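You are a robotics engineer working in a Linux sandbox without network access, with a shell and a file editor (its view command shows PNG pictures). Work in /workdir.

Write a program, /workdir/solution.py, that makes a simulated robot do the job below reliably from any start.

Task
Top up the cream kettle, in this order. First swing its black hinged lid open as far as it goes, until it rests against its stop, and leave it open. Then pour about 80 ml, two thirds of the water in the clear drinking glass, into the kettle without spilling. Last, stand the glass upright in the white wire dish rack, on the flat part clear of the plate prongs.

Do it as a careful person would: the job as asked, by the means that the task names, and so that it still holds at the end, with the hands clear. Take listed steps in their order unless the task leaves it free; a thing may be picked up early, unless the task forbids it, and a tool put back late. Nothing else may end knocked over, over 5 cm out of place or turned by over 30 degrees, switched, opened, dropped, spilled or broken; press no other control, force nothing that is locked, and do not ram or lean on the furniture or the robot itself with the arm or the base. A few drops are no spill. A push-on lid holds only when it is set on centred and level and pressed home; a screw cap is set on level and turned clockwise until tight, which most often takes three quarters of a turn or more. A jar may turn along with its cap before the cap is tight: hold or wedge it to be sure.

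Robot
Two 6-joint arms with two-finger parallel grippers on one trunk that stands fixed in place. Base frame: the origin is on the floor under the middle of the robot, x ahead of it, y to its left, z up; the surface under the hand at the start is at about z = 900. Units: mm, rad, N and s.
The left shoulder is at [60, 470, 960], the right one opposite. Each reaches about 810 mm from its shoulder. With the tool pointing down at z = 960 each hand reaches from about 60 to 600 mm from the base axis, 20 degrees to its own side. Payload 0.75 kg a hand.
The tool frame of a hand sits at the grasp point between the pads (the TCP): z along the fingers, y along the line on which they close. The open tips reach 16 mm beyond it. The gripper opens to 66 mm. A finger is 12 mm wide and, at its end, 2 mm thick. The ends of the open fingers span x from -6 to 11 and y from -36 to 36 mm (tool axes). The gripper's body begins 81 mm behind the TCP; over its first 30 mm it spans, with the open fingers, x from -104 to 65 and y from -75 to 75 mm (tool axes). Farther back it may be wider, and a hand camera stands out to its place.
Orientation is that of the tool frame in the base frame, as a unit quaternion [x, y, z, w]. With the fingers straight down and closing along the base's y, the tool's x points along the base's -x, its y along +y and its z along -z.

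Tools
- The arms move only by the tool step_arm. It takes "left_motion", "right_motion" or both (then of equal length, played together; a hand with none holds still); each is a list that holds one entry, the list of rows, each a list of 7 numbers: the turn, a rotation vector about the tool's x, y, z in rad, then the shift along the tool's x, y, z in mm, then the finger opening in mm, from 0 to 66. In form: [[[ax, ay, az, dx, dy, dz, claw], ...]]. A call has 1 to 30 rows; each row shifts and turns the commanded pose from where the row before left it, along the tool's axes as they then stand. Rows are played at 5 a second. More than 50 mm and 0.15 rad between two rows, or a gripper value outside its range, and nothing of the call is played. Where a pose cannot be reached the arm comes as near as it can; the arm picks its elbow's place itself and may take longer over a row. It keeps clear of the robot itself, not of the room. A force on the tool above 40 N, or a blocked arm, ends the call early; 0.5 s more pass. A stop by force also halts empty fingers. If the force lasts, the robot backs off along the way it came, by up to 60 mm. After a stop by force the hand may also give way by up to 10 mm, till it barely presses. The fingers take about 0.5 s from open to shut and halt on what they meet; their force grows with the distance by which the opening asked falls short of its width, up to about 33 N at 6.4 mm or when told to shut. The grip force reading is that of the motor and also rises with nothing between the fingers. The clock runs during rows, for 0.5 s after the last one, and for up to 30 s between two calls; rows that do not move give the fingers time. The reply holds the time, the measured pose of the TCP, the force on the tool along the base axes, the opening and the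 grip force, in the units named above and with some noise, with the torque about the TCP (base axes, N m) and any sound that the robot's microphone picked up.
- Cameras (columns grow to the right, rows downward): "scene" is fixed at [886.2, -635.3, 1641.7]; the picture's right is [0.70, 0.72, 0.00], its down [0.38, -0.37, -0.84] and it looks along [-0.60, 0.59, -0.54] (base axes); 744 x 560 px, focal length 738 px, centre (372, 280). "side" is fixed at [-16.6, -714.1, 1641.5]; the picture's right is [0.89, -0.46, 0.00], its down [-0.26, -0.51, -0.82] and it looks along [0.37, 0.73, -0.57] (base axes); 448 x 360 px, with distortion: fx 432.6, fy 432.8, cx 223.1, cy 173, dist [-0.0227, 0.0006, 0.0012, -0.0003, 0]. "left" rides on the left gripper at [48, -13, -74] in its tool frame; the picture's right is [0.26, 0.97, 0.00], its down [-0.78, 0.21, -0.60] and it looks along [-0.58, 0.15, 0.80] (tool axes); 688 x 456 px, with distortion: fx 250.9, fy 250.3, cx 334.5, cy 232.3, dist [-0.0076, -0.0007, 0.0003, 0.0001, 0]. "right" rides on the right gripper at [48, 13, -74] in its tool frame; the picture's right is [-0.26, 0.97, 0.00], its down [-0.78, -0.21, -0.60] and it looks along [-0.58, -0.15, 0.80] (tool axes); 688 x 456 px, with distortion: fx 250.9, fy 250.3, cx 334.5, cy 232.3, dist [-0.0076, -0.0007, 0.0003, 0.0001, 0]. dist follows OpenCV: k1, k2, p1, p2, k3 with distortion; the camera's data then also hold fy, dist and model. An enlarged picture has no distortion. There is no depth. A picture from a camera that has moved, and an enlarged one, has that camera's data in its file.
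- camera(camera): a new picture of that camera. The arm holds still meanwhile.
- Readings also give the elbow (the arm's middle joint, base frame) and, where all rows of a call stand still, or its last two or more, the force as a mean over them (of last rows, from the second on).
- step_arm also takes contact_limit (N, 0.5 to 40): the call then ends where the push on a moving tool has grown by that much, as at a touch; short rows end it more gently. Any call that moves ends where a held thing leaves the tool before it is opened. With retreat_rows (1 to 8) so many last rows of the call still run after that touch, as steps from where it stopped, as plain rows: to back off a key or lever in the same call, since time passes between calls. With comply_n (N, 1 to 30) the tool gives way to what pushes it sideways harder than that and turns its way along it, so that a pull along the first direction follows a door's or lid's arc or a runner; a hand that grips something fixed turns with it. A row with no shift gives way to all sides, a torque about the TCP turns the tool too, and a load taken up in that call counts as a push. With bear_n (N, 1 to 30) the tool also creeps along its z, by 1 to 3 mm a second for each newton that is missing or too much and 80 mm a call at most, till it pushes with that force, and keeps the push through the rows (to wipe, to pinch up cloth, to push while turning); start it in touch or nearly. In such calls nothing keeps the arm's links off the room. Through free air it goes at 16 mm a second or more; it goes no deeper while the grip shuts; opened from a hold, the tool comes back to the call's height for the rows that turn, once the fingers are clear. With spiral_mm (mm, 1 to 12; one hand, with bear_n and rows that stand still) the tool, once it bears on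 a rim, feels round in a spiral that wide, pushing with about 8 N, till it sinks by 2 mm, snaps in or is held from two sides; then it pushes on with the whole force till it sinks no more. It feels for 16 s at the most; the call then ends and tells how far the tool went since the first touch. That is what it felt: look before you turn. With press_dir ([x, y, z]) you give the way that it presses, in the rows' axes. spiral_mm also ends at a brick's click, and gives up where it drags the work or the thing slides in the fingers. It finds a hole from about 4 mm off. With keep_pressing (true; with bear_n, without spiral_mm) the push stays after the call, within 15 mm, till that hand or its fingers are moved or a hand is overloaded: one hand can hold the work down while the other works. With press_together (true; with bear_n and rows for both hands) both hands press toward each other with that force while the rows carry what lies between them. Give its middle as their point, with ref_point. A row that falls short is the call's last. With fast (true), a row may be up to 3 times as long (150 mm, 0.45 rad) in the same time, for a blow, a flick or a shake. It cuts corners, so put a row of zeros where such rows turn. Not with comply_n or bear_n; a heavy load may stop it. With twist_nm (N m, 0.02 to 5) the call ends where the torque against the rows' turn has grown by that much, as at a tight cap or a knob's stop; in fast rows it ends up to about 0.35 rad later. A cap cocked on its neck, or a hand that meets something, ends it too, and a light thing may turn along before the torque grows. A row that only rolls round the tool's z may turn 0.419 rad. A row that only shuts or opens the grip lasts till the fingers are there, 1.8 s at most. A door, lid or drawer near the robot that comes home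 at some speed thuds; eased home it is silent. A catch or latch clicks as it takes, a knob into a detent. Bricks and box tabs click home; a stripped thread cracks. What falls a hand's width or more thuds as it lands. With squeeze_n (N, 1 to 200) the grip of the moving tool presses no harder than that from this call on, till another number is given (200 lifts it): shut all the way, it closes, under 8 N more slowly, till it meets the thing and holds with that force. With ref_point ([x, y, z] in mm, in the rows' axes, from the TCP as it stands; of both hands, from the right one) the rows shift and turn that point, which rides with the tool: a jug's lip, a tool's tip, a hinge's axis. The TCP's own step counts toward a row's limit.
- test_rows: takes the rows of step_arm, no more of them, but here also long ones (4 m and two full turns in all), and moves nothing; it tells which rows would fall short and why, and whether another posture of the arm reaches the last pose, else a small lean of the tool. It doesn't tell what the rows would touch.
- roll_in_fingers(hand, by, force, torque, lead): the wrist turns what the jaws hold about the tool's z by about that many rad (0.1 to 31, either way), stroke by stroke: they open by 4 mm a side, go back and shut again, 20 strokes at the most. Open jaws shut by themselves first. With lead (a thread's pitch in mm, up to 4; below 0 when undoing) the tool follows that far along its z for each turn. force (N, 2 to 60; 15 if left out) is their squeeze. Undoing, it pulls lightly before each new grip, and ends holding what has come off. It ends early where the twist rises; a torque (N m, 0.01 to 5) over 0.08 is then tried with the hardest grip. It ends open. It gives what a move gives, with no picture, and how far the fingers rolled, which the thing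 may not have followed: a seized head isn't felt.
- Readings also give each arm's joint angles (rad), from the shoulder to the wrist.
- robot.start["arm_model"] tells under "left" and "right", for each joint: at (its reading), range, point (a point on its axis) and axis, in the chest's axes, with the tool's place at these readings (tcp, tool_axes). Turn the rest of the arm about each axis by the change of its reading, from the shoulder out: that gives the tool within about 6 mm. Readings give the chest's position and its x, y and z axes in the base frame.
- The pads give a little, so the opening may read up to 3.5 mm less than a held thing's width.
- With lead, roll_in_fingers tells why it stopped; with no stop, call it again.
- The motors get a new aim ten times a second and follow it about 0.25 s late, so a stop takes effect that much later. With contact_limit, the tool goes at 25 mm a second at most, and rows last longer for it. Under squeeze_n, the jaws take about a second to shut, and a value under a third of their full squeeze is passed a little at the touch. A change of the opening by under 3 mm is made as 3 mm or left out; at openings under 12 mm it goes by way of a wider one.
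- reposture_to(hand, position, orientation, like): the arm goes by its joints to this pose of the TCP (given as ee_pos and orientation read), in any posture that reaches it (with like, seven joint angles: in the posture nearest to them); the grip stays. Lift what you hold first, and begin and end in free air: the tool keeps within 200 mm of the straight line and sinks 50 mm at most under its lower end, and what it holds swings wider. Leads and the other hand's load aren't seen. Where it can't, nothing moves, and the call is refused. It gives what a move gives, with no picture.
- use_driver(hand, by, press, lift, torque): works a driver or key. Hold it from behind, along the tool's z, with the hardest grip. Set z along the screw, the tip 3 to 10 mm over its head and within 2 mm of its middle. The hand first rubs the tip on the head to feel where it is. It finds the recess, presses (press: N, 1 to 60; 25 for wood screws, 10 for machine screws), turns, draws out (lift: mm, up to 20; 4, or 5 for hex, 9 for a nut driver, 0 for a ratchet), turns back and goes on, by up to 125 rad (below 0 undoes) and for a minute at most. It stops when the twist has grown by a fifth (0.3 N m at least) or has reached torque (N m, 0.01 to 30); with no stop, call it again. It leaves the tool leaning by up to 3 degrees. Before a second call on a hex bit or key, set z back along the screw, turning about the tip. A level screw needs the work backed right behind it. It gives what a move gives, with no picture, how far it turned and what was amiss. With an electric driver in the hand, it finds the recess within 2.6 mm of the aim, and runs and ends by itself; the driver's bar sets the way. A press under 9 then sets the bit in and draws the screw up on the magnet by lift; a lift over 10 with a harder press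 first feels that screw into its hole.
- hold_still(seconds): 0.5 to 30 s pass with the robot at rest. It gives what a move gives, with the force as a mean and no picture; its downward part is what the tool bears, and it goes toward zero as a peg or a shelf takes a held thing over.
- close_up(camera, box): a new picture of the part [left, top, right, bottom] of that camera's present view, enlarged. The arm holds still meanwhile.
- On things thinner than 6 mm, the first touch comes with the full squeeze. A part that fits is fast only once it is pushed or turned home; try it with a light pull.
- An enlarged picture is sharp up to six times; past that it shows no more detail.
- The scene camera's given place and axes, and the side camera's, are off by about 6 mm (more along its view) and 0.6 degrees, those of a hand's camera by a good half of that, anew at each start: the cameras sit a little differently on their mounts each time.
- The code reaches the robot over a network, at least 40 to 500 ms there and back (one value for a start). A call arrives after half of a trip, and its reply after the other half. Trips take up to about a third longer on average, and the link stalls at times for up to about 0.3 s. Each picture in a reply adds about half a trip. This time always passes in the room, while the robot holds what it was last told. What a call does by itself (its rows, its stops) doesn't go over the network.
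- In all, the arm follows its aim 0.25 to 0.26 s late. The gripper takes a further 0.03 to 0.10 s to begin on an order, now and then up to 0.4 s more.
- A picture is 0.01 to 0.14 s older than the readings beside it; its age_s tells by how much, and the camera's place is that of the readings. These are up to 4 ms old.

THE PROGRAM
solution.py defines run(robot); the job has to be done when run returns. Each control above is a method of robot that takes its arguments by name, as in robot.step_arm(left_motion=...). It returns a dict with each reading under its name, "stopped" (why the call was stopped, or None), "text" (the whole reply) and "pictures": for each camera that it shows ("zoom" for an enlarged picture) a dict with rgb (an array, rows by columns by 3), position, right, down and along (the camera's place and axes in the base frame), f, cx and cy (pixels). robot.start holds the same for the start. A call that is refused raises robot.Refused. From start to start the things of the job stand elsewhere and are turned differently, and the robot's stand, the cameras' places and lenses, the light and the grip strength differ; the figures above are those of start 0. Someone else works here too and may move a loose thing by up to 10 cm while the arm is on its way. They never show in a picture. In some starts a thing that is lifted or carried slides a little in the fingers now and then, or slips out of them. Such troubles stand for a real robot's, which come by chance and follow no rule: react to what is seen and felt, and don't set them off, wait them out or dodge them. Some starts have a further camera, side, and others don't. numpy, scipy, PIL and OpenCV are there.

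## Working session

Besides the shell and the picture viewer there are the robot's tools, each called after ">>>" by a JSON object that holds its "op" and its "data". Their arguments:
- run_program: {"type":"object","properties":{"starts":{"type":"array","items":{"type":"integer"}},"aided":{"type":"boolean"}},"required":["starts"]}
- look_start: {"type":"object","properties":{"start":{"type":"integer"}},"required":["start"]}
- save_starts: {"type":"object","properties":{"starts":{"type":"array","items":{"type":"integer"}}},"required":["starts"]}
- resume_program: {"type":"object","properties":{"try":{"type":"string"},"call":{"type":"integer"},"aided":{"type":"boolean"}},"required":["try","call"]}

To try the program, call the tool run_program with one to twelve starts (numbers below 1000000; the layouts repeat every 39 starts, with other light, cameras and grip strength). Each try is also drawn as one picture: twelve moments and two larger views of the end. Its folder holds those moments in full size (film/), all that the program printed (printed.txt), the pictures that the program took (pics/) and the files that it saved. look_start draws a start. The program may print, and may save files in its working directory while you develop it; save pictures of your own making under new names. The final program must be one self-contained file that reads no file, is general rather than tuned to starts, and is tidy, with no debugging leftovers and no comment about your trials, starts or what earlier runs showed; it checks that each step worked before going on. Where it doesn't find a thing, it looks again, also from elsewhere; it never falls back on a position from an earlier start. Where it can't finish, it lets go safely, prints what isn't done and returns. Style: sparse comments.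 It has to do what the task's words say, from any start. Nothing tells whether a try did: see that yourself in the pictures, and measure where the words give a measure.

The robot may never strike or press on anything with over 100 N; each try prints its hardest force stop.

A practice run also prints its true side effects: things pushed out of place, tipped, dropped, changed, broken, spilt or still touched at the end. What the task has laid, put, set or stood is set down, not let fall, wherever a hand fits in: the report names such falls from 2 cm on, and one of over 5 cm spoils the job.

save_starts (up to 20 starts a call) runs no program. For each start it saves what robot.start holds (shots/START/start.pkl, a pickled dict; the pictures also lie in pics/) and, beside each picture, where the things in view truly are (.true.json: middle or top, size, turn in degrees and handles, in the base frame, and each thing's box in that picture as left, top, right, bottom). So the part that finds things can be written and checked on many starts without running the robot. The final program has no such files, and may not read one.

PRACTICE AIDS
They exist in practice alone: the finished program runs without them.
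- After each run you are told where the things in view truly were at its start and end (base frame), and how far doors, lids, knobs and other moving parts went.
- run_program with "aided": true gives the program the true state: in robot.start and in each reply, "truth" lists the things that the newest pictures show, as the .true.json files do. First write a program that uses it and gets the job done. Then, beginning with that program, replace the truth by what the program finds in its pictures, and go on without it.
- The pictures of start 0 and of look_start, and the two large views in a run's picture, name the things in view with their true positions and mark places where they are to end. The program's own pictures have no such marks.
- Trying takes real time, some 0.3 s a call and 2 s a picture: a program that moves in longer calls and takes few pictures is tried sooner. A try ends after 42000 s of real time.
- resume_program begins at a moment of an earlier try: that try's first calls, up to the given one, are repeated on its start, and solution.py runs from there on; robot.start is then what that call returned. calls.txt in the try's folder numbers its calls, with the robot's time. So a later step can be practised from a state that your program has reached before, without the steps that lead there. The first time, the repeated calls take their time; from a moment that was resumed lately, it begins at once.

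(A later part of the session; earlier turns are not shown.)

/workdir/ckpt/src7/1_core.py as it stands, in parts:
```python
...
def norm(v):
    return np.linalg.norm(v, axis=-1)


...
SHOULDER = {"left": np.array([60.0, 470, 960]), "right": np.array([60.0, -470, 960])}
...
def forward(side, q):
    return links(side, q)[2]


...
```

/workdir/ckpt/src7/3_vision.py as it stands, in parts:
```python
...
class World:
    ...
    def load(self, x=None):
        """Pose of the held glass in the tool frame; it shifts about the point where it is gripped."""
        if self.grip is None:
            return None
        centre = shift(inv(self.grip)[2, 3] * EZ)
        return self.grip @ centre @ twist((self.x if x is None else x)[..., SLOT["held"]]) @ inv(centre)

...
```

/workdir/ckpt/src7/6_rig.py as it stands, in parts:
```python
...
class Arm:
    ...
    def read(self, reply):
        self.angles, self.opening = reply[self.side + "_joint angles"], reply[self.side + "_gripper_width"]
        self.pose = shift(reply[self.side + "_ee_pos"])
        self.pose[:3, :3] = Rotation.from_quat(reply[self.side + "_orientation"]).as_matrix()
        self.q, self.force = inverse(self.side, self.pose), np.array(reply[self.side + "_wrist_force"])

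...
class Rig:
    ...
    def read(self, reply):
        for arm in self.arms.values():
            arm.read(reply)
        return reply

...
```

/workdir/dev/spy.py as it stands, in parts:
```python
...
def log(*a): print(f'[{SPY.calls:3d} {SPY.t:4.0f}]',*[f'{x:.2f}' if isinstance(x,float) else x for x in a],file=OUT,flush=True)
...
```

View /workdir/dev/v.png

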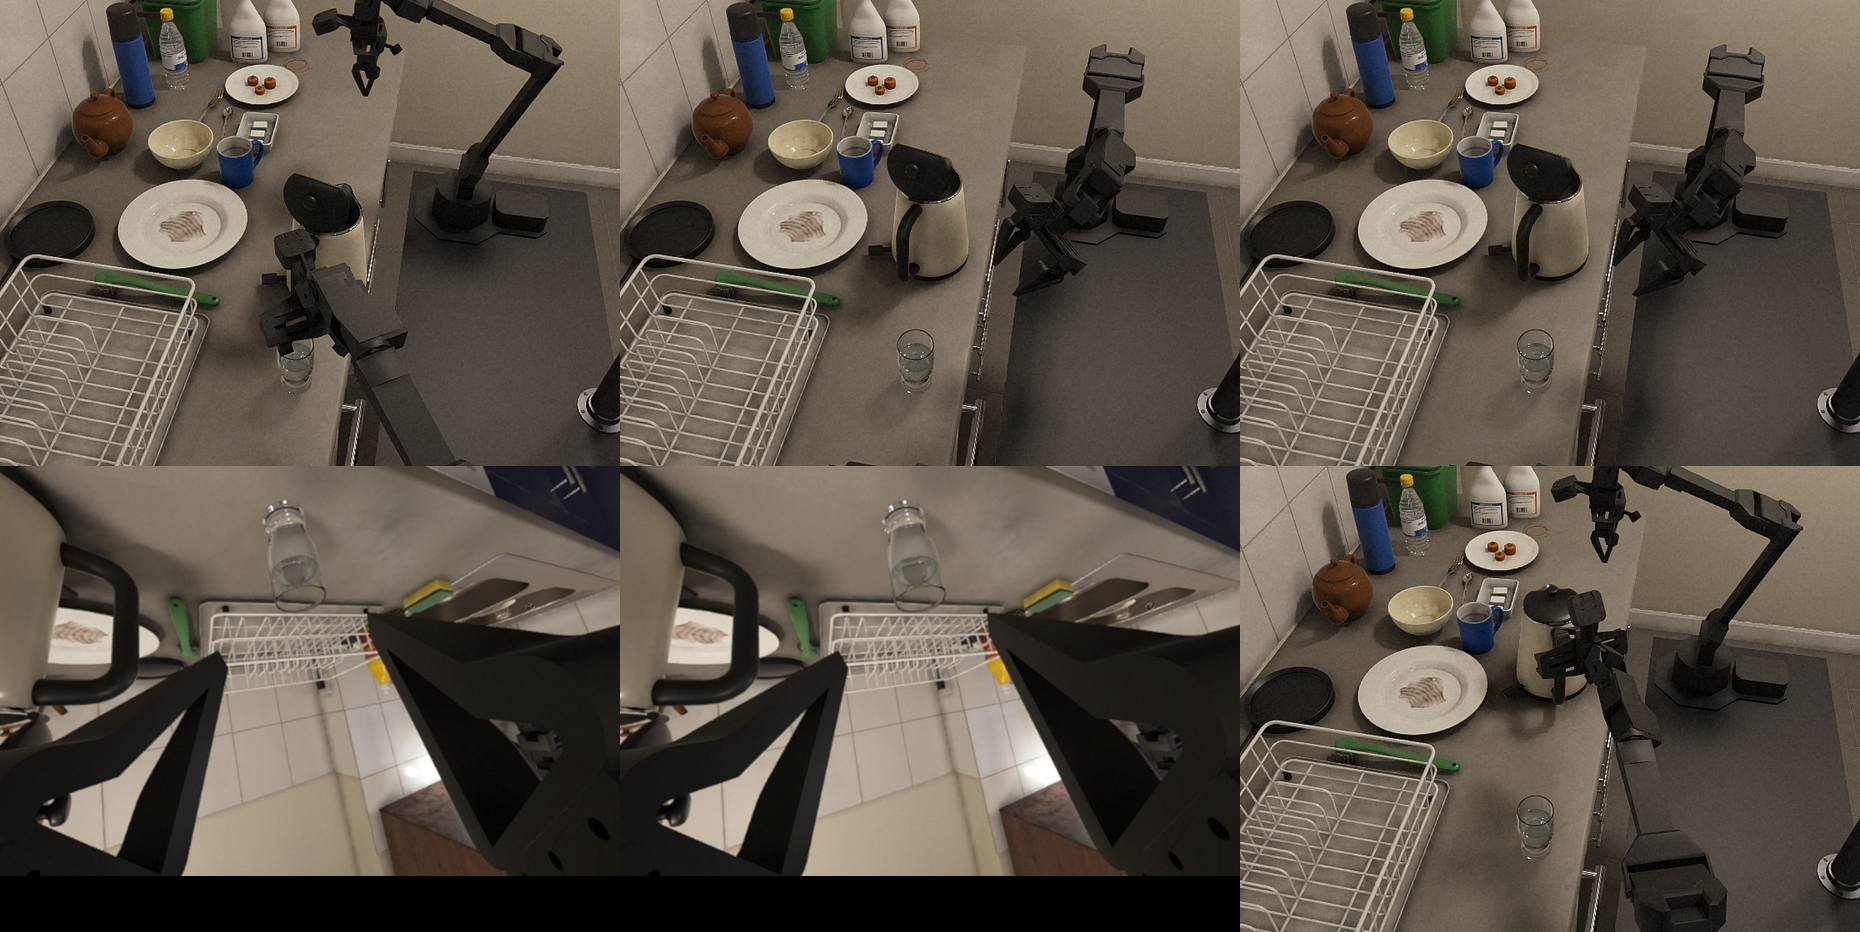

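```bash
cd /workdir; cat src/3_vision.py; cat dev/res.py dev/spy.py dev/ed.py; cat dev/t16.py
```

```text
# ---------------------------------------------------------------- pictures

def sample(image, u):
    """Image values at pixel positions of any shape."""
    flat = u.reshape(-1, 2).astype(np.float32)
    flat = np.pad(flat, ((0, -len(flat) % 1024), (0, 0))).reshape(-1, 1024, 2)
    values = cv2.remap(image, flat, None, cv2.INTER_LINEAR, borderMode=cv2.BORDER_REPLICATE)
    return values.reshape((-1,) + image.shape[2:])[:u[..., 0].size].reshape(u.shape[:-1] + image.shape[2:])


def camera_pose(picture):
    U, _, V = np.linalg.svd(np.column_stack([picture["right"], picture["down"], picture["along"]]))
    T = shift(picture["position"])
    T[:3, :3] = U @ V
    return T


class View:
    """A picture without distortion, with the joint angles and openings of both arms at its time."""

    def __init__(self, camera, picture, joints, openings):
        self.camera, self.joints, self.openings = camera, joints, openings
        self.told = camera_pose(picture)
        self.f, self.centre = picture["f"], np.array([picture["cx"], picture["cy"]])
        self.rgb = np.ascontiguousarray(picture["rgb"])
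        if picture.get("dist") is not None:
            K = np.array([[self.f, 0, self.centre[0]], [0, self.f, self.centre[1]], [0, 0, 1]])
            lens = K.copy()
            lens[1, 1] = picture.get("fy", self.f)
            self.rgb = cv2.undistort(self.rgb, lens, np.array(picture["dist"], float), None, K)
        self.size = np.array(self.rgb.shape[1::-1])
        grey = self.rgb.astype(np.float32).mean(2)
        self.log = np.log(cv2.GaussianBlur(grey, (0, 0), 0.7) + 0.1 * np.percentile(grey, 75) + 1)
        self.slopes = {}

    def colours(self, blur):
        """Logarithms of red, green and blue."""
        return np.log(cv2.GaussianBlur(self.rgb.astype(np.float32), (0, 0), max(0.7, blur)) + 8)

    def pixels(self, p):
        return self.centre + self.f * p[..., :2] / np.maximum(p[..., 2:], 1)

    def shows(self, p, border=4):
        u = self.pixels(p)
        return (p[..., 2] > 25) & (u > border).all(-1) & (u < self.size - border).all(-1)

    def normals(self, p, along, bright):
        """Pixel positions of marks and their normals, which point to the brighter side."""
        u = self.pixels(p)
        t = unit(self.pixels(p + along) - u)
        n = np.stack([-t[..., 1], t[..., 0]], -1)
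        return u, n * np.where(((self.pixels(p + bright) - u) * n).sum(-1) < 0, -1, 1)[..., None]

    def support(self, poses, m, blur):
        """How well marks lie on lines and edges, for many poses in the camera's frame."""
        if blur not in self.slopes:
            gy, gx = np.gradient(cv2.GaussianBlur(self.log, (0, 0), blur) * blur)
            (hxy, hxx), hyy = np.gradient(gx * blur), np.gradient(gy * blur)[0]
            self.slopes[blur] = np.dstack([gx, gy]), np.dstack([hxx, hxy, hyy])
        scores, kind = [], m[:, 9]
        for T in np.array_split(poses, 1 + len(poses) * len(m) // 200000):
            R = np.swapaxes(T[:, :3, :3], 1, 2)
            p = place(T, m[:, :3])
            u, n = self.normals(p, m[:, 3:6] @ R, m[:, 6:9] @ R)
            step = (sample(self.slopes[blur][0], u) * n).sum(-1)
            bend = (sample(self.slopes[blur][1], u) * vec(n[..., 0] ** 2, 2 * n[..., 0] * n[..., 1], n[..., 1] ** 2)).sum(-1)
            response = np.choose(kind.astype(int), [-bend / 0.04, bend / 0.02, step / 0.12, abs(step) / 0.08])
            scores.append((np.tanh(response) * self.shows(p)).mean(1))
        return np.concatenate(scores)

    def match(self, m, reach):
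        """For marks in the camera's frame: the best fitting pixel within reach, the normal, and a weight."""
        u, n = self.normals(m[:, :3], m[:, 3:6], m[:, 6:9])
        t = np.stack([n[:, 1], -n[:, 0]], -1)[:, None]
        half = m[:, 10:] * self.f / np.maximum(m[:, 2:3], 1) / 2
        s = np.arange(-reach, reach + 0.1, 0.5)

        def profile(offset):
            at = u[:, None] + (s + offset)[..., None] * n[:, None]
            return sample(self.log, np.stack([at - 1.5 * t, at, at + 1.5 * t])).mean(0)

        middle = (profile(0.4 * half) + profile(-0.4 * half)) / 2
        a, b = profile(half + 1.3), profile(-half - 1.3)
        high, low = np.maximum(a, b), np.minimum(a, b)
        response = np.choose(m[:, 9:10].astype(int), [middle - 0.7 * high - 0.3 * low, 0.7 * low + 0.3 * high - middle,
                                                      a - b, high - low])
        best = (np.minimum(response, 0.2 + 0.2 * response) * np.exp(-0.5 * (s / reach) ** 2)).argmax(1)
        best, rows = np.clip(best, 1, len(s) - 2), np.arange(len(m))
        before, peak, after = (response[rows, best + k] for k in (-1, 0, 1))
        offset = s[best] + 0.5 * np.clip(0.5 * (before - after) / np.minimum(before - 2 * peak + after, -1e-6), -1, 1)
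        return u + offset[:, None] * n, n, np.clip((peak - 0.025) / 0.08, 0, 1)


# ---------------------------------------------------------------- what is known of the room and the robot

SPREADS = {"left": np.r_[rad([0.9, 0.5, 0.5, 3, 1.6, 2.3]), 5, 5, 4], "left lens": np.r_[rad([0.35] * 3), 4, 4, 4],
           "scene": np.r_[rad([0.5] * 3), 6, 6, 10], "jitter": np.r_[rad([0.08] * 3), 0.4, 0.4, 0.4],
           "kettle": np.array([15, 15, rad(10)]), "lid": np.array([1e-4]), "glass": np.array([15.0, 15]),
           "rack": np.array([15, 15, rad(2)]), "held": np.r_[rad([0.7, 2, 0.01]), 1.5, 0.5, 2]}
SPREADS.update({"right": SPREADS["left"], "right lens": SPREADS["left lens"], "side": SPREADS["scene"]})
SLOT = {name: slice(end - len(SPREADS[name]), end)
        for name, end in zip(SPREADS, np.cumsum([len(s) for s in SPREADS.values()]))}
ROUGHNESS = {"body": 0.7, "kettle": 0.7, "lid": 1.0, "glass": 0.4, "held": 0.4, "rack": 0.3, "fingers": 0.2}


class World:
    """Mean and covariance of the arms' and cameras' errors and of the things' places."""

    def __init__(self):
        spread = np.concatenate(list(SPREADS.values()))
        self.x, self.P = np.zeros(len(spread)), np.diag(spread ** 2)
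        self.known = set()
        self.hand, self.grip = None, None  # who holds the glass, and its pose in that tool's frame
        self.floor = COUNTER  # what the glass stands on

    def __getitem__(self, name):
        return self.x[SLOT[name]]

    def copy(self):
        return deepcopy(self)

    def reset(self, name, value=0.0, spread=None):
        k = SLOT[name]
        self.x[k], self.P[k], self.P[:, k] = value, 0, 0
        self.P[k, k] = np.diag(np.square(SPREADS[name] if spread is None else spread))
        self.known.add(name)

    def loosen(self, name, spread):
        self.P[SLOT[name], SLOT[name]] += np.diag(np.square(spread))

    def tool(self, side, q, x=None):
        """True tool pose at these joint readings."""
        e = (self.x if x is None else x)[..., SLOT[side]]
        return shift(e[..., 6:]) @ forward(side, q + e[..., :6])

    def joints(self, side, T):
        """The joint readings at which the tool truly has the pose T."""
        return inverse(side, shift(-self[side][6:]) @ T) - self[side][:6]

    def balls(self, side, q, opening, load=None):
        centres, radii = arm_balls(side, q + self[side][:6], opening, load)
        return centres + self[side][6:], radii

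    def load(self, x=None):
        """Pose of the held glass in the tool frame; it shifts about the point where it is gripped."""
        if self.grip is None:
            return None
        centre = shift(inv(self.grip)[2, 3] * EZ)
        return self.grip @ centre @ twist((self.x if x is None else x)[..., SLOT["held"]]) @ inv(centre)

    def pose(self, name, view=None, x=None):
        x = self.x if x is None else x
        if name == "fingers":
            return self.tool(view.camera, view.joints[view.camera], x)
        if name == "held":
            return self.tool(self.hand, view.joints[self.hand], x) @ self.load(x)
        if name == "lid":
            return self.pose("kettle", view, x) @ lid_pose(x[..., SLOT["lid"]][..., 0])
        v = x[..., SLOT[name if name in SLOT else "kettle"]]
        return shift(vec(v[..., 0], v[..., 1], self.floor if name == "glass" else COUNTER)) @ spin(2, v[..., 2] if v.shape[-1] > 2 else 0)

    def eye(self, view, x=None):
        """True pose of the camera."""
        x = self.x if x is None else x
        side = view.camera
        if side not in SHOULDER:
            return view.told @ twist(x[..., SLOT[side]])
        q = view.joints[side]
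        return self.tool(side, q, x) @ inv(forward(side, q)) @ view.told @ twist(x[..., SLOT[side + " lens"]])

    def relative(self, view, names, x):
        """Poses of things in the camera's frame."""
        eye = inv(self.eye(view, x))
        shaken = twist(x[..., SLOT["jitter"]]) @ eye
        on_hand = {"fingers"} | ({"held"} if view.camera == self.hand else set())
        return np.stack([(eye if name in on_hand else shaken) @ self.pose(name, view, x) for name in names], -3)

    def hidden(self, view, points, name):
        """Which points are behind the kettle, an arm or the camera's own fingers."""
        camera = self.eye(view)
        eye = camera[:3, 3]
        rays, length = unit(eye - points), norm(eye - points)
        hidden = np.zeros(len(points), bool)
        if "kettle" in self.known:
            steps = np.arange(6, 600, 7.0)
            p = place(inv(self.pose("kettle")), points[:, None] + steps[:, None] * rays[:, None])
            inside = (norm(p[..., :2]) < np.interp(p[..., 2], KETTLE_Z, KETTLE_R) - 2) & (p[..., 2] < KETTLE_TOP)
            if name != "lid":
                inside |= lid_distance(p, self["lid"][0]) < (3 if name in ("glass", "held", "rack") else 0)
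            hidden |= (inside & (steps < length[:, None])).any(1)
        for side in SHOULDER:
            if side == view.camera:
                hidden |= self.behind_fingers(view, camera, points)
                continue
            centres, radii = self.balls(side, view.joints[side], view.openings[side])
            offset = centres - points[:, None]
            depth = (offset * rays[:, None]).sum(-1)
            hidden |= ((depth > 0) & (depth < length[:, None]) & (norm(offset) ** 2 - depth ** 2 < radii ** 2)).any(1)
        return hidden

    def behind_fingers(self, view, camera, points):
        mask = np.zeros(view.log.shape, np.uint8)
        T = inv(camera) @ self.pose("fingers", view)
        for hull in both_fingers(FINGER_HULL, view.openings[view.camera]):
            p = place(T, np.linspace(hull[:, None], hull[None], 8).reshape(-1, 3))
            cv2.fillConvexPoly(mask, cv2.convexHull(view.pixels(p[p[:, 2] > 4]).astype(np.int32)), 1)
        return sample(cv2.dilate(mask, np.ones((9, 9), np.uint8)), view.pixels(place(inv(camera), points))) > 0

    def visible_marks(self, view, name):
        """The marks of a thing that this picture should show, in the thing's own frame."""
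        T, camera = self.pose(name, view), self.eye(view)
        eye = (inv(T) @ camera)[:3, 3]
        if name == "fingers":
            return finger_marks(view.openings[view.camera])
        if name == "rack":
            m = RACK_MARKS
        elif name == "body":
            m = kettle_body_marks(eye)
        elif name == "kettle":
            m = np.vstack([kettle_body_marks(eye), handle_marks(eye)])
        elif name == "ends":
            m = np.vstack([handle_marks(eye), spout_marks()])
        elif name == "lid":
            m = lid_marks(eye, self["lid"][0] > 0.15)
        elif name == "held":
            m = np.vstack([glass_marks(eye), foot_marks(eye)])
        else:
            m = glass_marks(eye)
        m = m[view.shows(place(inv(camera) @ T, m[:, :3]))]
        return m[~self.hidden(view, place(T, m[:, :3]), name)] if len(m) else m

    def fitted(self, view, names, tries=6):
        """A copy that has taken in the picture, with the share of each thing's marks that lie on their edges."""
        result = self.copy()
        result.reset("jitter")
        fit = Fit(result, view, names)
        if not fit.names:
            return result, {}
        guesses = fit.guesses(tries) if tries else [(np.zeros(len(self.x)), 7)]
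        best = max((fit.refine(z, reach) for z, reach in guesses), key=lambda r: r[0])
        _, z, shares, information = fit.refine(best[1], 3)
        result.x = fit.x + fit.L @ z
        result.P = fit.L @ inv(information) @ fit.L.T
        return result, shares


class Fit:
    """Fits things to one picture; z counts in standard deviations from what was known before."""

    def __init__(self, world, view, names):
        self.world, self.view, self.wanted = world, view, names
        self.x = world.x.copy()
        values, axes = np.linalg.eigh(world.P / np.outer(*[np.sqrt(np.diag(world.P))] * 2))
        self.L = np.sqrt(np.diag(world.P))[:, None] * axes * np.sqrt(np.maximum(values, 1e-12))
        self.linearise(np.zeros(len(self.x)))

    def linearise(self, z):
        self.world.x = x = self.x + self.L @ z
        seen = {name: self.world.visible_marks(self.view, name) for name in self.wanted}
        self.names = [name for name in self.wanted if len(seen[name]) >= 12]
        self.marks = [seen[name] for name in self.names]
        if self.names:
            T = self.world.relative(self.view, self.names, np.vstack([x, x + 1e-3 * self.L.T]))
            turn = untwist(T[1:] @ inv(T[0]))[..., :3]
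            self.J = np.concatenate([turn, T[1:, :, :3, 3] - T[0, :, :3, 3]], -1).transpose(1, 2, 0) / 1e-3

    def seen(self, z):
        """All marks in the camera's frame, and how their pixels move with z."""
        poses = self.world.relative(self.view, self.names, self.x + self.L @ z)
        parts, slopes = [moved(T, m) for T, m in zip(poses, self.marks)], []
        for T, m, J in zip(poses, parts, self.J):
            p = m[:, :3]
            dp = np.cross(J[:3].T, (p - T[:3, 3])[:, None]) + J[3:].T
            depth = np.maximum(p[:, 2], 25)[:, None, None]
            slopes.append(self.view.f / depth * (dp[..., :2] - dp[..., 2:] * p[:, None, :2] / depth))
        return np.vstack(parts), np.vstack(slopes)

    def guesses(self, count):
        """Starting points from a coarse search along the least certain directions."""
        zero = np.zeros(len(self.x))
        _, G = self.seen(zero)
        _, size, axes = np.linalg.svd(G.transpose(0, 2, 1).reshape(-1, len(zero)) / np.sqrt(len(G)), full_matrices=False)
        size = size[:4][size[:4] > 1.5]
        if not len(size):
            return [(zero, 5)]
        step = 3.0
        while np.prod(2 * np.ceil(2.8 * size / step) + 1) > 12000:
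            step *= 1.15
        ranges = [np.arange(-np.ceil(2.8 * s / step), np.ceil(2.8 * s / step) + 1) * step / s for s in size]
        z = grid(*ranges) @ axes[:len(size)]
        poses = self.world.relative(self.view, self.names, self.x + z @ self.L.T)
        thin = 1 + len(G) // 220
        score = sum(self.view.support(poses[:, k], m[::thin], round(0.5 * step, 1)) * len(m) / len(G)
                    for k, m in enumerate(self.marks)) - 0.002 * norm(z) ** 2
        return [(z[i], 1.5 * step) for i in peaks(score.reshape([len(r) for r in ranges]), count)] + [(zero, 8)]

    def refine(self, z, reach):
        names = self.names
        self.linearise(z)
        if not self.names:
            self.linearise(0 * z)
            return -np.inf, 0 * z, dict.fromkeys(names, 0.0), np.eye(len(z))
        owner = np.repeat(np.arange(len(self.names)), [len(m) for m in self.marks])
        rough = np.array([ROUGHNESS[name] for name in self.names])[owner]
        for reach in np.geomspace(reach, 3, 6 if reach > 3 else 3):
            m, G = self.seen(z)
            sigma = np.hypot(0.5, rough * self.view.f / np.maximum(m[:, 2], 25))
            found, n, weight = self.view.match(m, np.ceil(max(reach, 2 * np.median(sigma))))
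            weight = weight * self.view.shows(m[:, :3])
            A = (G * n[:, None]).sum(-1)
            gap = ((found - self.view.pixels(m[:, :3])) * n).sum(1) + A @ z
            for scale in (reach / 2, reach / 3, reach / 4):
                w = weight / (1 + ((gap - A @ z) / np.maximum(scale, sigma)) ** 2) ** 2 / (2 * sigma) ** 2
                information = np.eye(len(z)) + (A.T * w) @ A
                z = np.linalg.solve(information, (A.T * w) @ gap)
        good = weight * np.exp(-0.5 * ((gap - A @ z) / (1.2 * sigma)) ** 2)
        shares = {name: good[owner == k].mean() for k, name in enumerate(self.names)}
        return (good - 0.2).sum() - 0.5 * z @ z, z, shares, information


def peaks(score, count, size=3):
    """Flat indices of the highest local maxima."""
    top = np.flatnonzero(score == maximum_filter(score, size))
    return top[np.argsort(-score.flat[top])[:count]]


# usage: res.py RUN picture_number experiment.py [NAME=VALUE ...]: solution.py for resume_program
import sys,pickle,glob,base64,re,zlib,numpy as np
run,n,exp=sys.argv[1],int(sys.argv[2]),sys.argv[3]
LOG,V=pickle.load(open(f'/workdir/runs/{run}/log.pkl','rb'))
w=[v for v in V if v[0]==n][0][5]
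call=int(re.search(rf'\[ *(\d+) +\d+\] +see {n} ',open(f'/workdir/runs/{run}/log.txt').read()).group(1))
st=pickle.load(open(f"/workdir/shots/{int(run.split('start')[1])%39}/start.pkl",'rb'))
st={k:v for k,v in st.items() if k.startswith(('left','right','pictures'))}
import json
for c in list(st['pictures']): del st['pictures'][c]
for f in glob.glob(f'/workdir/runs/{run}/pics/000_*.json'):
    if 'true' in f: continue
    import cv2
    p=json.load(open(f)); p['rgb']=cv2.imread(f[:-5]+'.png').shape; st['pictures'][f.split('000_')[1][:-5]]=p
w={k:(v.tolist() if isinstance(v,np.ndarray) else v) for k,v in w.items()}
src=''.join(open(f).read() for f in sorted(glob.glob('/workdir/src/*.py')))+open('/workdir/dev/spy.py').read()
src+=f'''
ST={st!r}
WD={w!r}
{chr(10).join(sys.argv[4:])}
def _run(robot):
    for p in ST['pictures'].values(): p['rgb']=np.zeros(p['rgb'],np.uint8)
    robot.start=ST; job=Job(robot); job.world.__dict__.update({{k:np.array(v) if isinstance(v,list) else v for k,v in WD.items()}})
    job.read(robot.hold_still(seconds=0.5))
    for s,a in job.arms.items():
        a.command=a.pose; a.claw=0.0 if s==job.world.hand or a.opening<3 else a.opening; a.claw=min(a.claw,66.0); a.payload=0.25*(s==job.world.hand)
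    job.spots=[job.world.pose('glass')[:3,3]]
    experiment(job)
'''+open('/workdir/dev/'+exp).read()
open('/workdir/solution.py','w').write(src); print('call',call)


# ---- development logging
import pickle,time,traceback
np.set_printoptions(precision=1,suppress=True,linewidth=200)
VIEWS=[];LOG=[];OUT=open('log.txt','w')
class Spy:
    def __init__(s,robot): s.r=robot; s.start=robot.start; s.Refused=robot.Refused; s.truth={t['name']:t for t in robot.start.get('truth') or []}; s.n=0; s.calls=0; s.t=0
    def __getattr__(s,k):
        def f(**kw):
            r=getattr(s.r,k)(**kw); s.truth.update({t['name']:t for t in r.get('truth') or []}); s.calls+=1; s.t=r.get('time_s',s.t)
            if k in('camera','close_up'): s.n+=1
            else:
                odd=[l for l in r['text'].split('\n') if l.strip() and not l.startswith(('left_','right_','time_s','chest','truth','left joints','right joints','stops so far'))]
                if odd: log('REPLY',' | '.join(odd)[:300])
                s.ff={a:r.get(a+'_finger_force') for a in SHOULDER}
                if JOB: LOG.append((s.calls,k,list(kw)[0],{a:(x.command,x.trim,x.slack,r[a+'_ee_pos'],r[a+'_orientation'],r[a+'_wrist_force'],r[a+'_gripper_width']) for a,x in JOB[0].arms.items()},s.truth.get('drinking glass')))
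            return r
        return f
SPY=None; JOB=[]
_init=Job.__init__
def init(self,r): _init(self,r); JOB.append(self)
Job.__init__=init
def log(*a): print(f'[{SPY.calls:3d} {SPY.t:4.0f}]',*[f'{x:.2f}' if isinstance(x,float) else x for x in a],file=OUT,flush=True)
def state(job):
    t=SPY.truth; w=job.world; o=[]
    if w.hand or any(20<a.opening<62 for a in job.arms.values()): o+=['F',*SPY.ff.values()]
    if 'kettle' in t and 'kettle lid' in t:
        k=t['kettle']; a=rad(k['yaw']); o+=['K',(w['kettle'][:2]-(np.array(k['centre'][:2])-31*np.array([np.cos(a),np.sin(a)]))).round(),round(np.degrees(wrap(w['kettle'][2]-a))),'lid',t['kettle lid']['now'],round(np.degrees(w['lid'][0]))]
    if 'drinking glass' in t:
        g=t['drinking glass']
        if w.hand: G=job.tool(w.hand)@w.load(); o+=['H',job.middle('held')-g['centre'],'tilt',g['tilt'],round(np.degrees(np.arccos(G[2,2])),1),np.degrees(w['held'][:2]),w['held'][3:]]
        else: o+=['G',w['glass']-g['centre'][:2],g['centre'],g['tilt']]
    return o
def traced(owner,name,show=lambda r:r):
    f=getattr(owner,name) if owner else globals()[name]
    def g(*a,**k):
        t=time.process_time()
        try: r=f(*a,**k)
        except Trouble as e: log(name,'TROUBLE',e); raise
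        if name=='plan_pour' and not a[0].hand or name=='bear' and not np.any(a[3]): return r
        log(name,*[x for x in a if isinstance(x,(str,int))],'->',(a[3][-1],a[0].arms[a[1]].pose[:3,3]) if name=='bear' else show(r),f'cpu {time.process_time()-t:.0f}',*(state(a[0]) if owner and name not in('observe','bear','resync') else [])); return r
    if owner: setattr(owner,name,g)
    else: globals()[name]=g
for n in 'bear find study_kettle read_lid review_lid regroup swing_lid pull_knob press_on water take lift drop_hold check_hold set_down fetch pour rack_glass grip resync'.split(): traced(Job,n)
traced(None,'water_level',lambda r:np.round(r,2).tolist()); traced(None,'bare_spots',len); traced(None,'located',lambda r:r is not None); traced(None,'plan_spot'); traced(None,'plan_opening',lambda r:(np.round(r[0]),r[1] and r[1][0],r[1] and r[1][2]))
traced(None,'grip_options',lambda r:[round(c) for c,_ in r])
_shoot=Rig.shoot
def shoot(self,*a):
    v=_shoot(self,*a); v.n=SPY.n; v.zoom=len(a)>1; return v
Rig.shoot=shoot
_obs=Job.observe; _fit=World.fitted
def observe(self,view,names=THINGS):
    before=self.world.copy().__dict__; got=[]
    def fitted(w,*a):
        r=_fit(w,*a); got.append(r[1]); return r
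    World.fitted=fitted
    try: r=_obs(self,view,names)
    finally: World.fitted=_fit
    n=getattr(view,'n',0); tag=traceback.extract_stack()[-2].name
    if n: VIEWS.append((n,tag,view.camera,view.joints,view.openings,before,dict(SPY.truth)))
    log('  see',n,view.camera+'*'*getattr(view,'zoom',0),tag,*[f'{k} {x:.2f}'+('' if k in r else '!') for k,x in (got[0] if got else {}).items()]); return r
Job.observe=observe
_held=held_in
def held_in(w,views,score):
    r=_held(w,views,score)
    if score==0.15:
        for v in views: VIEWS.append((v.n,'check_hold',v.camera,v.joints,v.openings,w.copy().__dict__,dict(SPY.truth)))
    return r
_settle=Rig.settle
def settle(self,side,pose,within=1.2):
    n=SPY.calls; _settle(self,side,pose,within)
    if SPY.calls-n>2: log('  settle',side,SPY.calls-n,np.degrees(self.world.joints(side,pose)-self.arms[side].q),np.degrees(self.arms[side].trim),self.arms[side].slack/SLACK)
Rig.settle=settle
traced(None,'plan_pour',lambda r:[(round(c),round(np.degrees(wrap(p[1]-p[0]))),int(p[2])) for c,p in r[:1]])
_run=run
def run(robot):
    global SPY
    SPY=Spy(robot); t=time.process_time()
    try: _run(SPY)
    finally: pickle.dump((LOG,VIEWS),open('log.pkl','wb')); log('cpu',time.process_time()-t)
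def sub(f,a,b):
    f='/workdir/src/'+f; s=open(f).read(); assert s.count(a)==1,(f,a,s.count(a)); open(f,'w').write(s.replace(a,b))
def cut(f,a,b,new):
    f='/workdir/src/'+f; s=open(f).read(); assert s.count(a)==1,(f,a,s.count(a)); i=s.index(a); j=s.index(b,i+1) if b else len(s); open(f,'w').write(s[:i]+new+s[j:])
import sys,pickle,numpy as np,glob
np.set_printoptions(precision=1,suppress=True,linewidth=220)
exec(''.join(open(f).read() for f in sorted(glob.glob('/workdir/src/*.py'))))
for r in sys.argv[1:]:
    LOG,V=pickle.load(open(f'/workdir/runs/{r}/log.pkl','rb'))
    w=World(); w.__dict__.update([v for v in V if v[1]=='inspect_glass'][-1][5])
    print(r,w['rack'])
    for pitch,height in ((70, 55), (65, 55), (60, 56), (60, 63), (55, 63), (68, 70), (50, 70), (65, 78), (58, 80), (55, 86), (48, 90)):
        g=glass_grip(rad(pitch),height); c,b=cheapest(plan_berth(w,inv(g)))
        if b is None: print(pitch,height,'-'); continue
        tools=rack_path(w,b,np.linspace(130,0,6))@g
        q=w.joints('left',np.concatenate([tools,tools[-1:]@shift(np.array([[-25],[-50]])*EZ)]))
        print(pitch,height,round(c),b[:2],np.degrees(b[2:]),'ease',np.degrees(ease(q)).round(),'elbow',np.degrees(q[:,2].min()).round(),'gap',clearance(w,'left',q,OPEN,all_but('glass')),clearance(w,'left',q[:4],OPEN,all_but('glass'),inv(g)))
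```

```bash
cd /workdir; sed -n 1,200p src/2_shapes.py; grep -l "kettle is not where" runs/*/printed.txt
```

```text
# ---------------------------------------------------------------- shapes
# Kettle frame: on the counter under its axis, x toward the handle. Rack frame: flat part at x < 0.

KETTLE_Z = np.array([0, 25, 110, 185, 196.0])
KETTLE_R = np.array([79, 78.5, 69.2, 60.4, 60])
KETTLE_TOP, KETTLE_MOUTH = 196.0, 54.0
HANDLE = np.array([[64, 0, 176], [99, 0, 179], [116, 0, 169], [122, 0, 156], [125, 0, 110], [127.5, 0, 66],
                   [116, 0, 45], [84, 0, 37.0]])
SWITCH = np.array([[70, -85, 22.0]])
SPOUT = np.array([[-45, 35, 197], [-57, 20, 197], [-75, 5, 197], [-75, -5, 197], [-57, -20, 197], [-45, -35, 197.0]])
SPOUT_RIM = np.array([-57, 21, 197.0])
HINGE = np.array([61.5, 0, 199])
KNOB = np.array([-13, 0, 222.0])
LID_R, LID_CUT, LID_OPEN = 58.7, -43.5, rad(82)

GLASS_Z = np.array([0, 5, 12, 22, 30, 40, 50, 60, 70, 85, 100, 112.0])
GLASS_R = np.array([24.5, 26, 25, 22.8, 23.5, 26, 28, 29.2, 29.6, 29.6, 29.3, 28.8])
GLASS_H, RIM_R, WALL, GLASS_FLOOR = 112.0, 28.1, 1.8, 12.0

RACK_RAILS = [(157, 207, 126, 6), (155, 205, 77, 4), (151.6, 201.5, 26, 5)]
RACK_WIRES = [-175, -145, -95, -65, -35, -5, 25, 55, 85, 115, 145, 175]
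RACK_SPINES = [-87.6, -2.7, 100]
RACK_FLOOR, PRONG_TOP = 27.5, 96.0

BRIGHT_LINE, DARK_LINE, STEP, ANY_STEP = range(4)


def marks(points, along, kind, width=0.0, bright=0.0):
    """Rows of point, tangent, direction of the brighter side, kind and line width."""
    n = len(points)
    return np.column_stack([points, np.broadcast_to(unit(along), (n, 3)), np.broadcast_to(bright, (n, 3)),
                            np.full(n, kind), np.full(n, width)])


def moved(T, m):
    R = T[:3, :3].T
    return np.column_stack([place(T, m[:, :3]), m[:, 3:6] @ R, m[:, 6:9] @ R, m[:, 9:]])


def line(a, b, n, *style):
    return marks(np.linspace(a, b, n), np.subtract(b, a), *style)


def ring(r, z, angles, kind, width=0.0, outward=0.0, upward=0.0):
    c, s = np.cos(angles), np.sin(angles)
    return marks(vec(r * c, r * s, z), vec(-s, c, 0), kind, width, vec(outward * c, outward * s, upward))


def flanks(eye, r, z, kind, width=0.0):
    """The two outlines of a turned body as seen from the eye."""
    slope = np.gradient(r, z)
    cosine = (r + slope * (eye[2] - z)) / max(norm(eye[:2]), 1)
    sides = []
    for sign in (1, -1):
        a = bearing(eye) + sign * np.arccos(np.clip(cosine, -1, 1))
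        c, s = np.cos(a), np.sin(a)
        sides.append(marks(vec(r * c, r * s, z), vec(slope * c, slope * s, 1), kind, width)[abs(cosine) < 0.9])
    return np.vstack(sides)


def polyline(corners, n):
    t = np.linspace(0, len(corners) - 1, n)
    return vec(*[np.interp(t, range(len(corners)), c) for c in corners.T])


def lid_pose(angle):
    return shift(HINGE) @ spin(1, angle) @ shift(-HINGE)


def kettle_body_marks(eye):
    around = rad(np.arange(0, 360, 6))
    near = around[np.cos(around - bearing(eye)) > 0.15]
    z = np.arange(25, 186, 7.0)
    return np.vstack([ring(78.9, 15.2, near, STEP, upward=1), ring(78.9, 2.6, near, STEP, upward=-1),
                      flanks(eye, np.interp(z, KETTLE_Z, KETTLE_R), z, ANY_STEP),
                      ring(59.4, 191, near[abs(near - np.pi) > 0.8], STEP, upward=-1)])


def handle_marks(eye):
    centre = polyline(HANDLE, 26)[1:-1]
    along = np.gradient(centre, axis=0)
    out = unit(np.cross(along, eye - centre))
    clear = abs((unit(along) * unit(eye - centre)).sum(1)) < 0.85
    return np.vstack([marks(centre + 11.5 * s * out, along, STEP, 0, s * out)[clear] for s in (1, -1)])


def spout_marks():
    edge = polyline(SPOUT, 14)
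    along = np.gradient(edge, axis=0)
    return marks(edge, along, STEP, 0, np.cross(along, EZ))


def lid_marks(eye, raised):
    around = rad(np.r_[20:140:5, 225:345:5])
    if not raised:
        return ring(LID_R, 198.7, around[np.cos(around - bearing(eye)) < 0.15], STEP, outward=1)
    return np.vstack([ring(LID_R, 199, around, STEP, outward=1),
                      line([LID_CUT, -34, 200], [LID_CUT, 34, 200], 14, STEP, 0, -EX)])


def glass_marks(eye):
    z = np.arange(36, 108, 3.0)
    around = rad(np.arange(0, 360, 5))
    near = around[np.cos(around - bearing(eye)) > 0.3]
    return np.vstack([ring(RIM_R, GLASS_H - 0.8, around, DARK_LINE, 1.6),
                      flanks(eye, np.interp(z, GLASS_Z, GLASS_R) - 0.6, z, DARK_LINE, 1.2),
                      ring(GLASS_R[0], 0.5, near, ANY_STEP)])


def foot_marks(eye):
    z = np.arange(3, 35, 1.5)
    return flanks(eye, np.interp(z, GLASS_Z, GLASS_R) + 0.3, z, ANY_STEP)


def rack_marks():
    parts = []
    for (a, b, z, d), s in itertools.product(RACK_RAILS, (1, -1)):
        parts += [line([s * a, -180, z], [s * a, 180, z], 20, BRIGHT_LINE, d),
                  line([-130, s * b, z], [130, s * b, z], 14, BRIGHT_LINE, d)]
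    for y in RACK_WIRES:
        parts.append(line([-135, y, 26], [135, y, 26], 8, BRIGHT_LINE, 3))
        parts += [line([s * 152, y, 45], [s * 155, y, 112], 3, BRIGHT_LINE, 3) for s in (1, -1)]
        if -100 < y < 120:
            parts.append(line([25, y, 93.6], [75, y, 93.6], 3, BRIGHT_LINE, 3))
    return np.vstack(parts + [line([x, -190, 22], [x, 190, 22], 14, BRIGHT_LINE, 3.5) for x in RACK_SPINES])


RACK_MARKS = rack_marks()

# One finger in the tool frame, y counted from its pad: the ends of its inner edge, its outer edge and its tip.
FINGER_EDGES = np.array([[-1.78, -0.17, 14.4], [-15.77, 3.69, -25], [8.46, 2.65, 13.1], [15.58, 15.9, -20],
                         [-0.75, -0.21, 15.17], [6.05, -0.08, 15.51]])
FINGER_HULL = np.array([[-2, 0, 16], [11, 0, 16], [11, 2.5, 16], [-28, 5, -50], [-28, 28, -50], [31, 5, -47],
                        [34, 5, -60], [34, 29, -60], [31, 29, -45], [-25, 5, -76], [-25, 29, -76], [30, 5, -76]])


def both_fingers(points, opening):
    return [(points + [0, opening / 2, 0]) * [1, s, 1] for s in (1, -1)]


def finger_marks(opening):
    parts = []
    for s, (a, b, c, d, e, f) in zip((1, -1), both_fingers(FINGER_EDGES, opening)):
        parts += [line(a, b, 20, STEP, 0, -s * EY), line(c, d, 20, STEP, 0, EX + s * EY), line(e, f, 6, STEP, 0, EZ)]
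    return np.vstack(parts)


def hand_balls(side, opening):
    """The hand as balls (x, y, z, radius) in the tool frame; the first six are the finger ends."""
    tips = [[4, 1, 10, 6], [3, 2, 0, 8], [3, 4, -11, 10]]
    roots = [[x * k, y, z, r] for y, z, r, k in ((9, -24, 11, 9), (14, -40, 13, 14), (16, -56, 14, 17), (16, -70, 14, 14))
             for x in (-1, 1.1)]
    balls = [[x, s * (y + opening / 2), z, r] for part in (tips, roots) for x, y, z, r in part for s in (1, -1)]
    balls += [[x, y, -90, 18] for x in (-10, 10) for y in (-64, -42, -20, 0, 20, 42, 64)]
    lens = -13 if side == "left" else 13
    balls += [[55, lens, -84, 14], [33, lens, -87, 10], [-12, 0, -112, 32], [-50, 0, -122, 18]]
    balls += [[x, y, z, 22] for x, z in ((-96, -113), (-78, -122)) for y in (-9, 9)]
    return np.array(balls + [[0, 0, z, 36] for z in (-145, -175, -205)], float)


GLASS_BALLS = np.array([[(r - 5) * np.cos(a), (r - 5) * np.sin(a), z, 6]
                        for z, r in ((5, 26), (25, 24), (45, 27), (60, 29.5), (75, 29.6), (90, 29.6), (107, 29))
                        for a in rad(np.arange(0, 360, 45))])


def arm_balls(side, q, opening, load=None):
    """Centres and radii of the balls that cover an arm, and the glass that it holds at the pose `load`."""
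    elbow, wrist, tool = links(side, q)
    balls = hand_balls(side, opening)
    if load is not None:
        balls = np.vstack([balls, np.column_stack([place(load, GLASS_BALLS[:, :3]), GLASS_BALLS[:, 3]])])
    t = np.linspace(0, 1, 8)[:, None]
    centres = [place(tool, balls[:, :3]), wrist[..., None, :] + t * (elbow - wrist)[..., None, :],
               elbow[..., None, :] + t[1:6] * (SHOULDER[side] - elbow)[..., None, :]]
    return np.concatenate(centres, -2), np.r_[balls[:, 3], np.full(13, 38.0)]


def outside(*gaps):
    """Signed distance to a box-like solid from the gaps along its axes."""
    gaps = np.stack(np.broadcast_arrays(*gaps), -1)
    return norm(np.maximum(gaps, 0)) + np.minimum(gaps.max(-1), 0)


def kettle_distance(p):
    x, y, z = np.moveaxis(p, -1, 0)
    body = outside(np.hypot(x, y) - np.interp(z, KETTLE_Z, KETTLE_R), z - KETTLE_TOP - 1)
    spout = outside(np.hypot(x + 62, y) - 20, abs(z - 180) - 17)
    grip = outside(abs(x - 90) - 38, abs(y) - 1, abs(z - 108) - 71) - 11
    return np.minimum(np.minimum(body, spout), np.minimum(grip, norm(p - SWITCH[0]) - 30))


def lid_distance(p, angle, knob=True):
    p = p - HINGE
    c, s = np.cos(angle), np.sin(angle)
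    p = vec(c * p[..., 0] - s * p[..., 2], p[..., 1], s * p[..., 0] + c * p[..., 2]) + HINGE
    r = norm(p[..., :2])
    disc = outside(r - LID_R, LID_CUT - p[..., 0], p[..., 2] - np.interp(r, [0, 30, 59], [208, 206, 201]), 194 - p[..., 2])
    return np.minimum(disc, norm(p - KNOB) - 13) if knob else disc


runs/020_start30/printed.txt
runs/027_start23/printed.txt
runs/028_start1025/printed.txt
runs/028_start1026/printed.txt
runs/029_start1033/printed.txt
runs/029_start1039/printed.txt
```

```bash
cd /workdir/dev; cat > t17.py <<'E'
import sys,pickle,numpy as np,glob
np.set_printoptions(precision=1,suppress=True,linewidth=220)
exec(''.join(open(f).read() for f in sorted(glob.glob('/workdir/src/*.py'))))
for r in sorted(glob.glob('/workdir/runs/02[0-9]_start*/log.pkl')):
    try: LOG,V=pickle.load(open(r,'rb'))
    except Exception as e: continue
    last={}
    for v in V:
        for name,t in v[6].items():
            if name in('kettle','dish rack','drinking glass') or 'rack' in name:
                c=np.array(t['centre'])
                if name in last and norm(c-last[name][0])>20 and not (name=='drinking glass' and (v[5]['hand'] or last[name][3])):
                    print(r.split('/')[3],name,'pic',last[name][2],'->',v[0],v[1],last[name][0],'d',c-last[name][0],'yaw',last[name][1],t.get('yaw'), 'tcp',[forward(s,v[3][s])[:3,3].round() for s in SHOULDER])
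                last[name]=(c,t.get('yaw'),v[0],v[5]['hand'])
E
python t17.py
```

```text
Traceback (most recent call last):
  File "/workdir/dev/t17.py", line 11, in <module>
    c=np.array(t['centre'])
               ~^^^^^^^^^^
KeyError: 'centre'
```

```bash
cd /workdir/dev; sed -i "s/if name in('kettle','dish rack','drinking glass') or 'rack' in name:/if 'centre' in t and (name in('kettle','drinking glass') or 'rack' in name):/" t17.py; python t17.py 2>&1 | cut -c1-260; python - <<'E'
import pickle
LOG,V=pickle.load(open('/workdir/runs/029_start1033/log.pkl','rb'))
print({k:(list(v)) for k,v in V[0][6].items() if 'rack' in k or 'kettle' in k})
E
```

```text
020_start30 kettle pic 7 -> 8 still_there [363.  18. 998.] d [ 52. -81.   0.] yaw -16.0 -17.0 tcp [array([ 288.,   62., 1179.]), array([ 301., -470., 1159.])]
025_start10 drinking glass pic 11 -> 16 _run [466. 187. 956.] d [ 8. 44.  0.] yaw -92.0 -102.0 tcp [array([ 414.,  225., 1149.]), array([ 300., -470., 1158.])]
026_start31 kettle pic 11 -> 18 _run [384. -74. 998.] d [ 37. -80.   0.] yaw 108.0 108.0 tcp [array([437., 137., 965.]), array([ 300., -470., 1158.])]
027_start23 kettle pic 49 -> 50 inspect_glass [ 339. -101.  998.] d [26. 60.  0.] yaw 109.0 109.0 tcp [array([ 299.,  471., 1157.]), array([ 207.,   21., 1118.])]
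028_start1025 kettle pic 7 -> 8 still_there [354.  43. 998.] d [ 2. 99.  0.] yaw -59.0 -57.0 tcp [array([ 328.,  124., 1178.]), array([ 298., -470., 1158.])]
028_start1026 kettle pic 26 -> 27 check_hold [385. -49. 998.] d [-11. -92.   0.] yaw -76.0 -75.0 tcp [array([431., 122., 969.]), array([ 299., -473., 1164.])]
029_start1033 kettle pic 16 -> 19 inspect_glass [ 326. -111.  998.] d [ 46. -72.   0.] yaw 75.0 78.0 tcp [array([ 298.,  471., 1158.]), array([ 202.,    0., 1118.])]
029_start1033 kettle pic 27 -> 28 search_views [ 372. -183.  998.] d [   3. -123.    0.] yaw 78.0 107.0 tcp [array([ 249.,  337., 1269.]), array([ 300., -471., 1158.])]
029_start1039 kettle pic 14 -> 15 inspect_glass [409.  53. 998.] d [ 7. 65.  0.] yaw 60.0 60.0 tcp [array([ 304.,  293., 1096.]), array([ 300., -468., 1160.])]
{'kettle lid': ['name', 'centre', 'handles', 'moves', 'axis', 'pivot', 'now', 'shut_open'], 'kettle': ['name', 'centre', 'size', 'yaw', 'tilt', 'foot_top_z', 'handles'], 'rack': ['name', 'top', 'size', 'yaw'], 'kettle switch': ['name', 'centre', 'handles', 'moves', 'axis', 'pivot', 'now', 'shut_open']}
```

```bash
cd /workdir/dev; cat S.py | head -40; grep -n "def joint_room" -A8 ../src/1_core.py; grep -n "def inverse" -A28 ../src/1_core.py; cat t15.py | head -30
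```

```text
import glob,pickle,json,time,sys
sys.path.insert(0,'/workdir/dev')
for _f in sorted(glob.glob('/workdir/src/*.py')): exec(compile(open(_f).read(),_f,'exec'))
from truth import truth
from mont import mont
np.set_printoptions(precision=2,suppress=True,linewidth=170)
def ee(r,s):
    T=shift(r[s+'_ee_pos']); T[:3,:3]=Rotation.from_quat(r[s+'_orientation']).as_matrix(); return T
def myq(side,r): return inverse(side,ee(r,side))
def sview(st,cam,pic=None): return View(cam,pic or st['pictures'][cam],{s:myq(s,st) for s in SHOULDER},{s:st[s+'_gripper_width'] for s in SHOULDER})
def start(s): return pickle.load(open(f'/workdir/shots/{s}/start.pkl','rb'))
def loadpic(f):
    p=json.load(open(f+'.json')); p['rgb']=cv2.imread(f+'.png')[:,:,::-1].copy(); return p
def overlay(w,v,names,k=1,gamma=.75):
    im=cv2.resize((255*(v.rgb/255)**gamma).astype(np.uint8),None,fx=k,fy=k,interpolation=cv2.INTER_CUBIC)
    for n in names:
        m=w.visible_marks(v,n); T=w.relative(v,[n],w.x)[0]
        for u in (v.pixels(place(T,m[:,:3]))+.5)*k-.5:
            if abs(u).max()<5000: cv2.circle(im,(int(round(u[0])),int(round(u[1]))),1,(255,0,0) if n!='lid' else (0,255,0),-1)
    return im
def trueworld(s):
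    t=truth(s); a=rad(t['kettle']['yaw']); c=np.array(t['kettle lid']['centre'][:2])-3*np.array([np.cos(a),np.sin(a)])
    r=t['rack']['top'] if 'rack' in t else [595,t['mug']['centre'][1]+635,0]
    return dict(kettle=np.r_[c,a],glass=np.array(t['drinking glass']['centre'][:2]),rack=np.array([r[0]+83,r[1],0]))
def tworld(s):
    w=World()
    for k,v in trueworld(s).items(): w.reset(k,v)
    return w
137:def joint_room(q):
138-    return np.minimum(q - JOINT_LOW, JOINT_HIGH - q).min(-1)
139-
140-
126:def inverse(side, T):
127-    """Joint angles with the elbow up and the wrist bent forward; out of reach, the elbow is straight."""
128-    w = T[..., :3, 3] - HAND * T[..., :3, 2] - SHOULDER[side]
129-    yaw = bearing(w)
130-    bend = np.arccos(np.clip((norm(w) ** 2 - UPPER_ARM ** 2 - FOREARM ** 2) / (2 * UPPER_ARM * FOREARM), -1, 1))
131-    lean = np.arctan2(norm(w[..., :2]), w[..., 2]) - np.arctan2(FOREARM * np.sin(bend), UPPER_ARM + FOREARM * np.cos(bend))
132-    M = spin(1, -lean - bend) @ spin(2, -yaw) @ T
133-    return vec(yaw, lean - ELBOW_KINK, bend + ELBOW_KINK, np.arctan2(M[..., 1, 2], M[..., 0, 2]),
134-               np.arccos(np.clip(M[..., 2, 2], -1, 1)), np.arctan2(M[..., 2, 1], -M[..., 2, 0]))
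135-
136-
137-def joint_room(q):
138-    return np.minimum(q - JOINT_LOW, JOINT_HIGH - q).min(-1)
139-
140-
import sys,pickle,numpy as np,glob,re
np.set_printoptions(precision=1,suppress=True,linewidth=220)
for d in sorted(glob.glob('/workdir/runs/027_start*')):
    txt=open(d+'/log.txt').read()
    m=re.search(r'\[ *(\d+) +\d+\] pull_knob (.*)',txt)
    if not m: continue
    n=int(m.group(1))
    bs=[x for x in re.finditer(r'\[ *(\d+) +\d+\] bear (\w+)',txt) if int(x.group(1))<n]
    b=int(bs[-1].group(1)); side=bs[-1].group(2)
    LOG,V=pickle.load(open(d+'/log.pkl','rb'))
    L=[l for l in LOG if b+1<=l[0]<=n]
    P=np.array([l[3][side][3] for l in L]); F=np.array([l[3][side][5] for l in L])
    dP=np.diff(P,axis=0); u=dP[3]/np.linalg.norm(dP[3]); u[2]=0; u/=np.linalg.norm(u)
    print(d[-14:],side[0],'STOP' if 'TROUBLE' in m.group(2) else '    ',' '.join(f'{a:.1f}/{-f:.0f}' for a,f in zip((dP@u)[3:],(F[1:]@u)[3:])))
```

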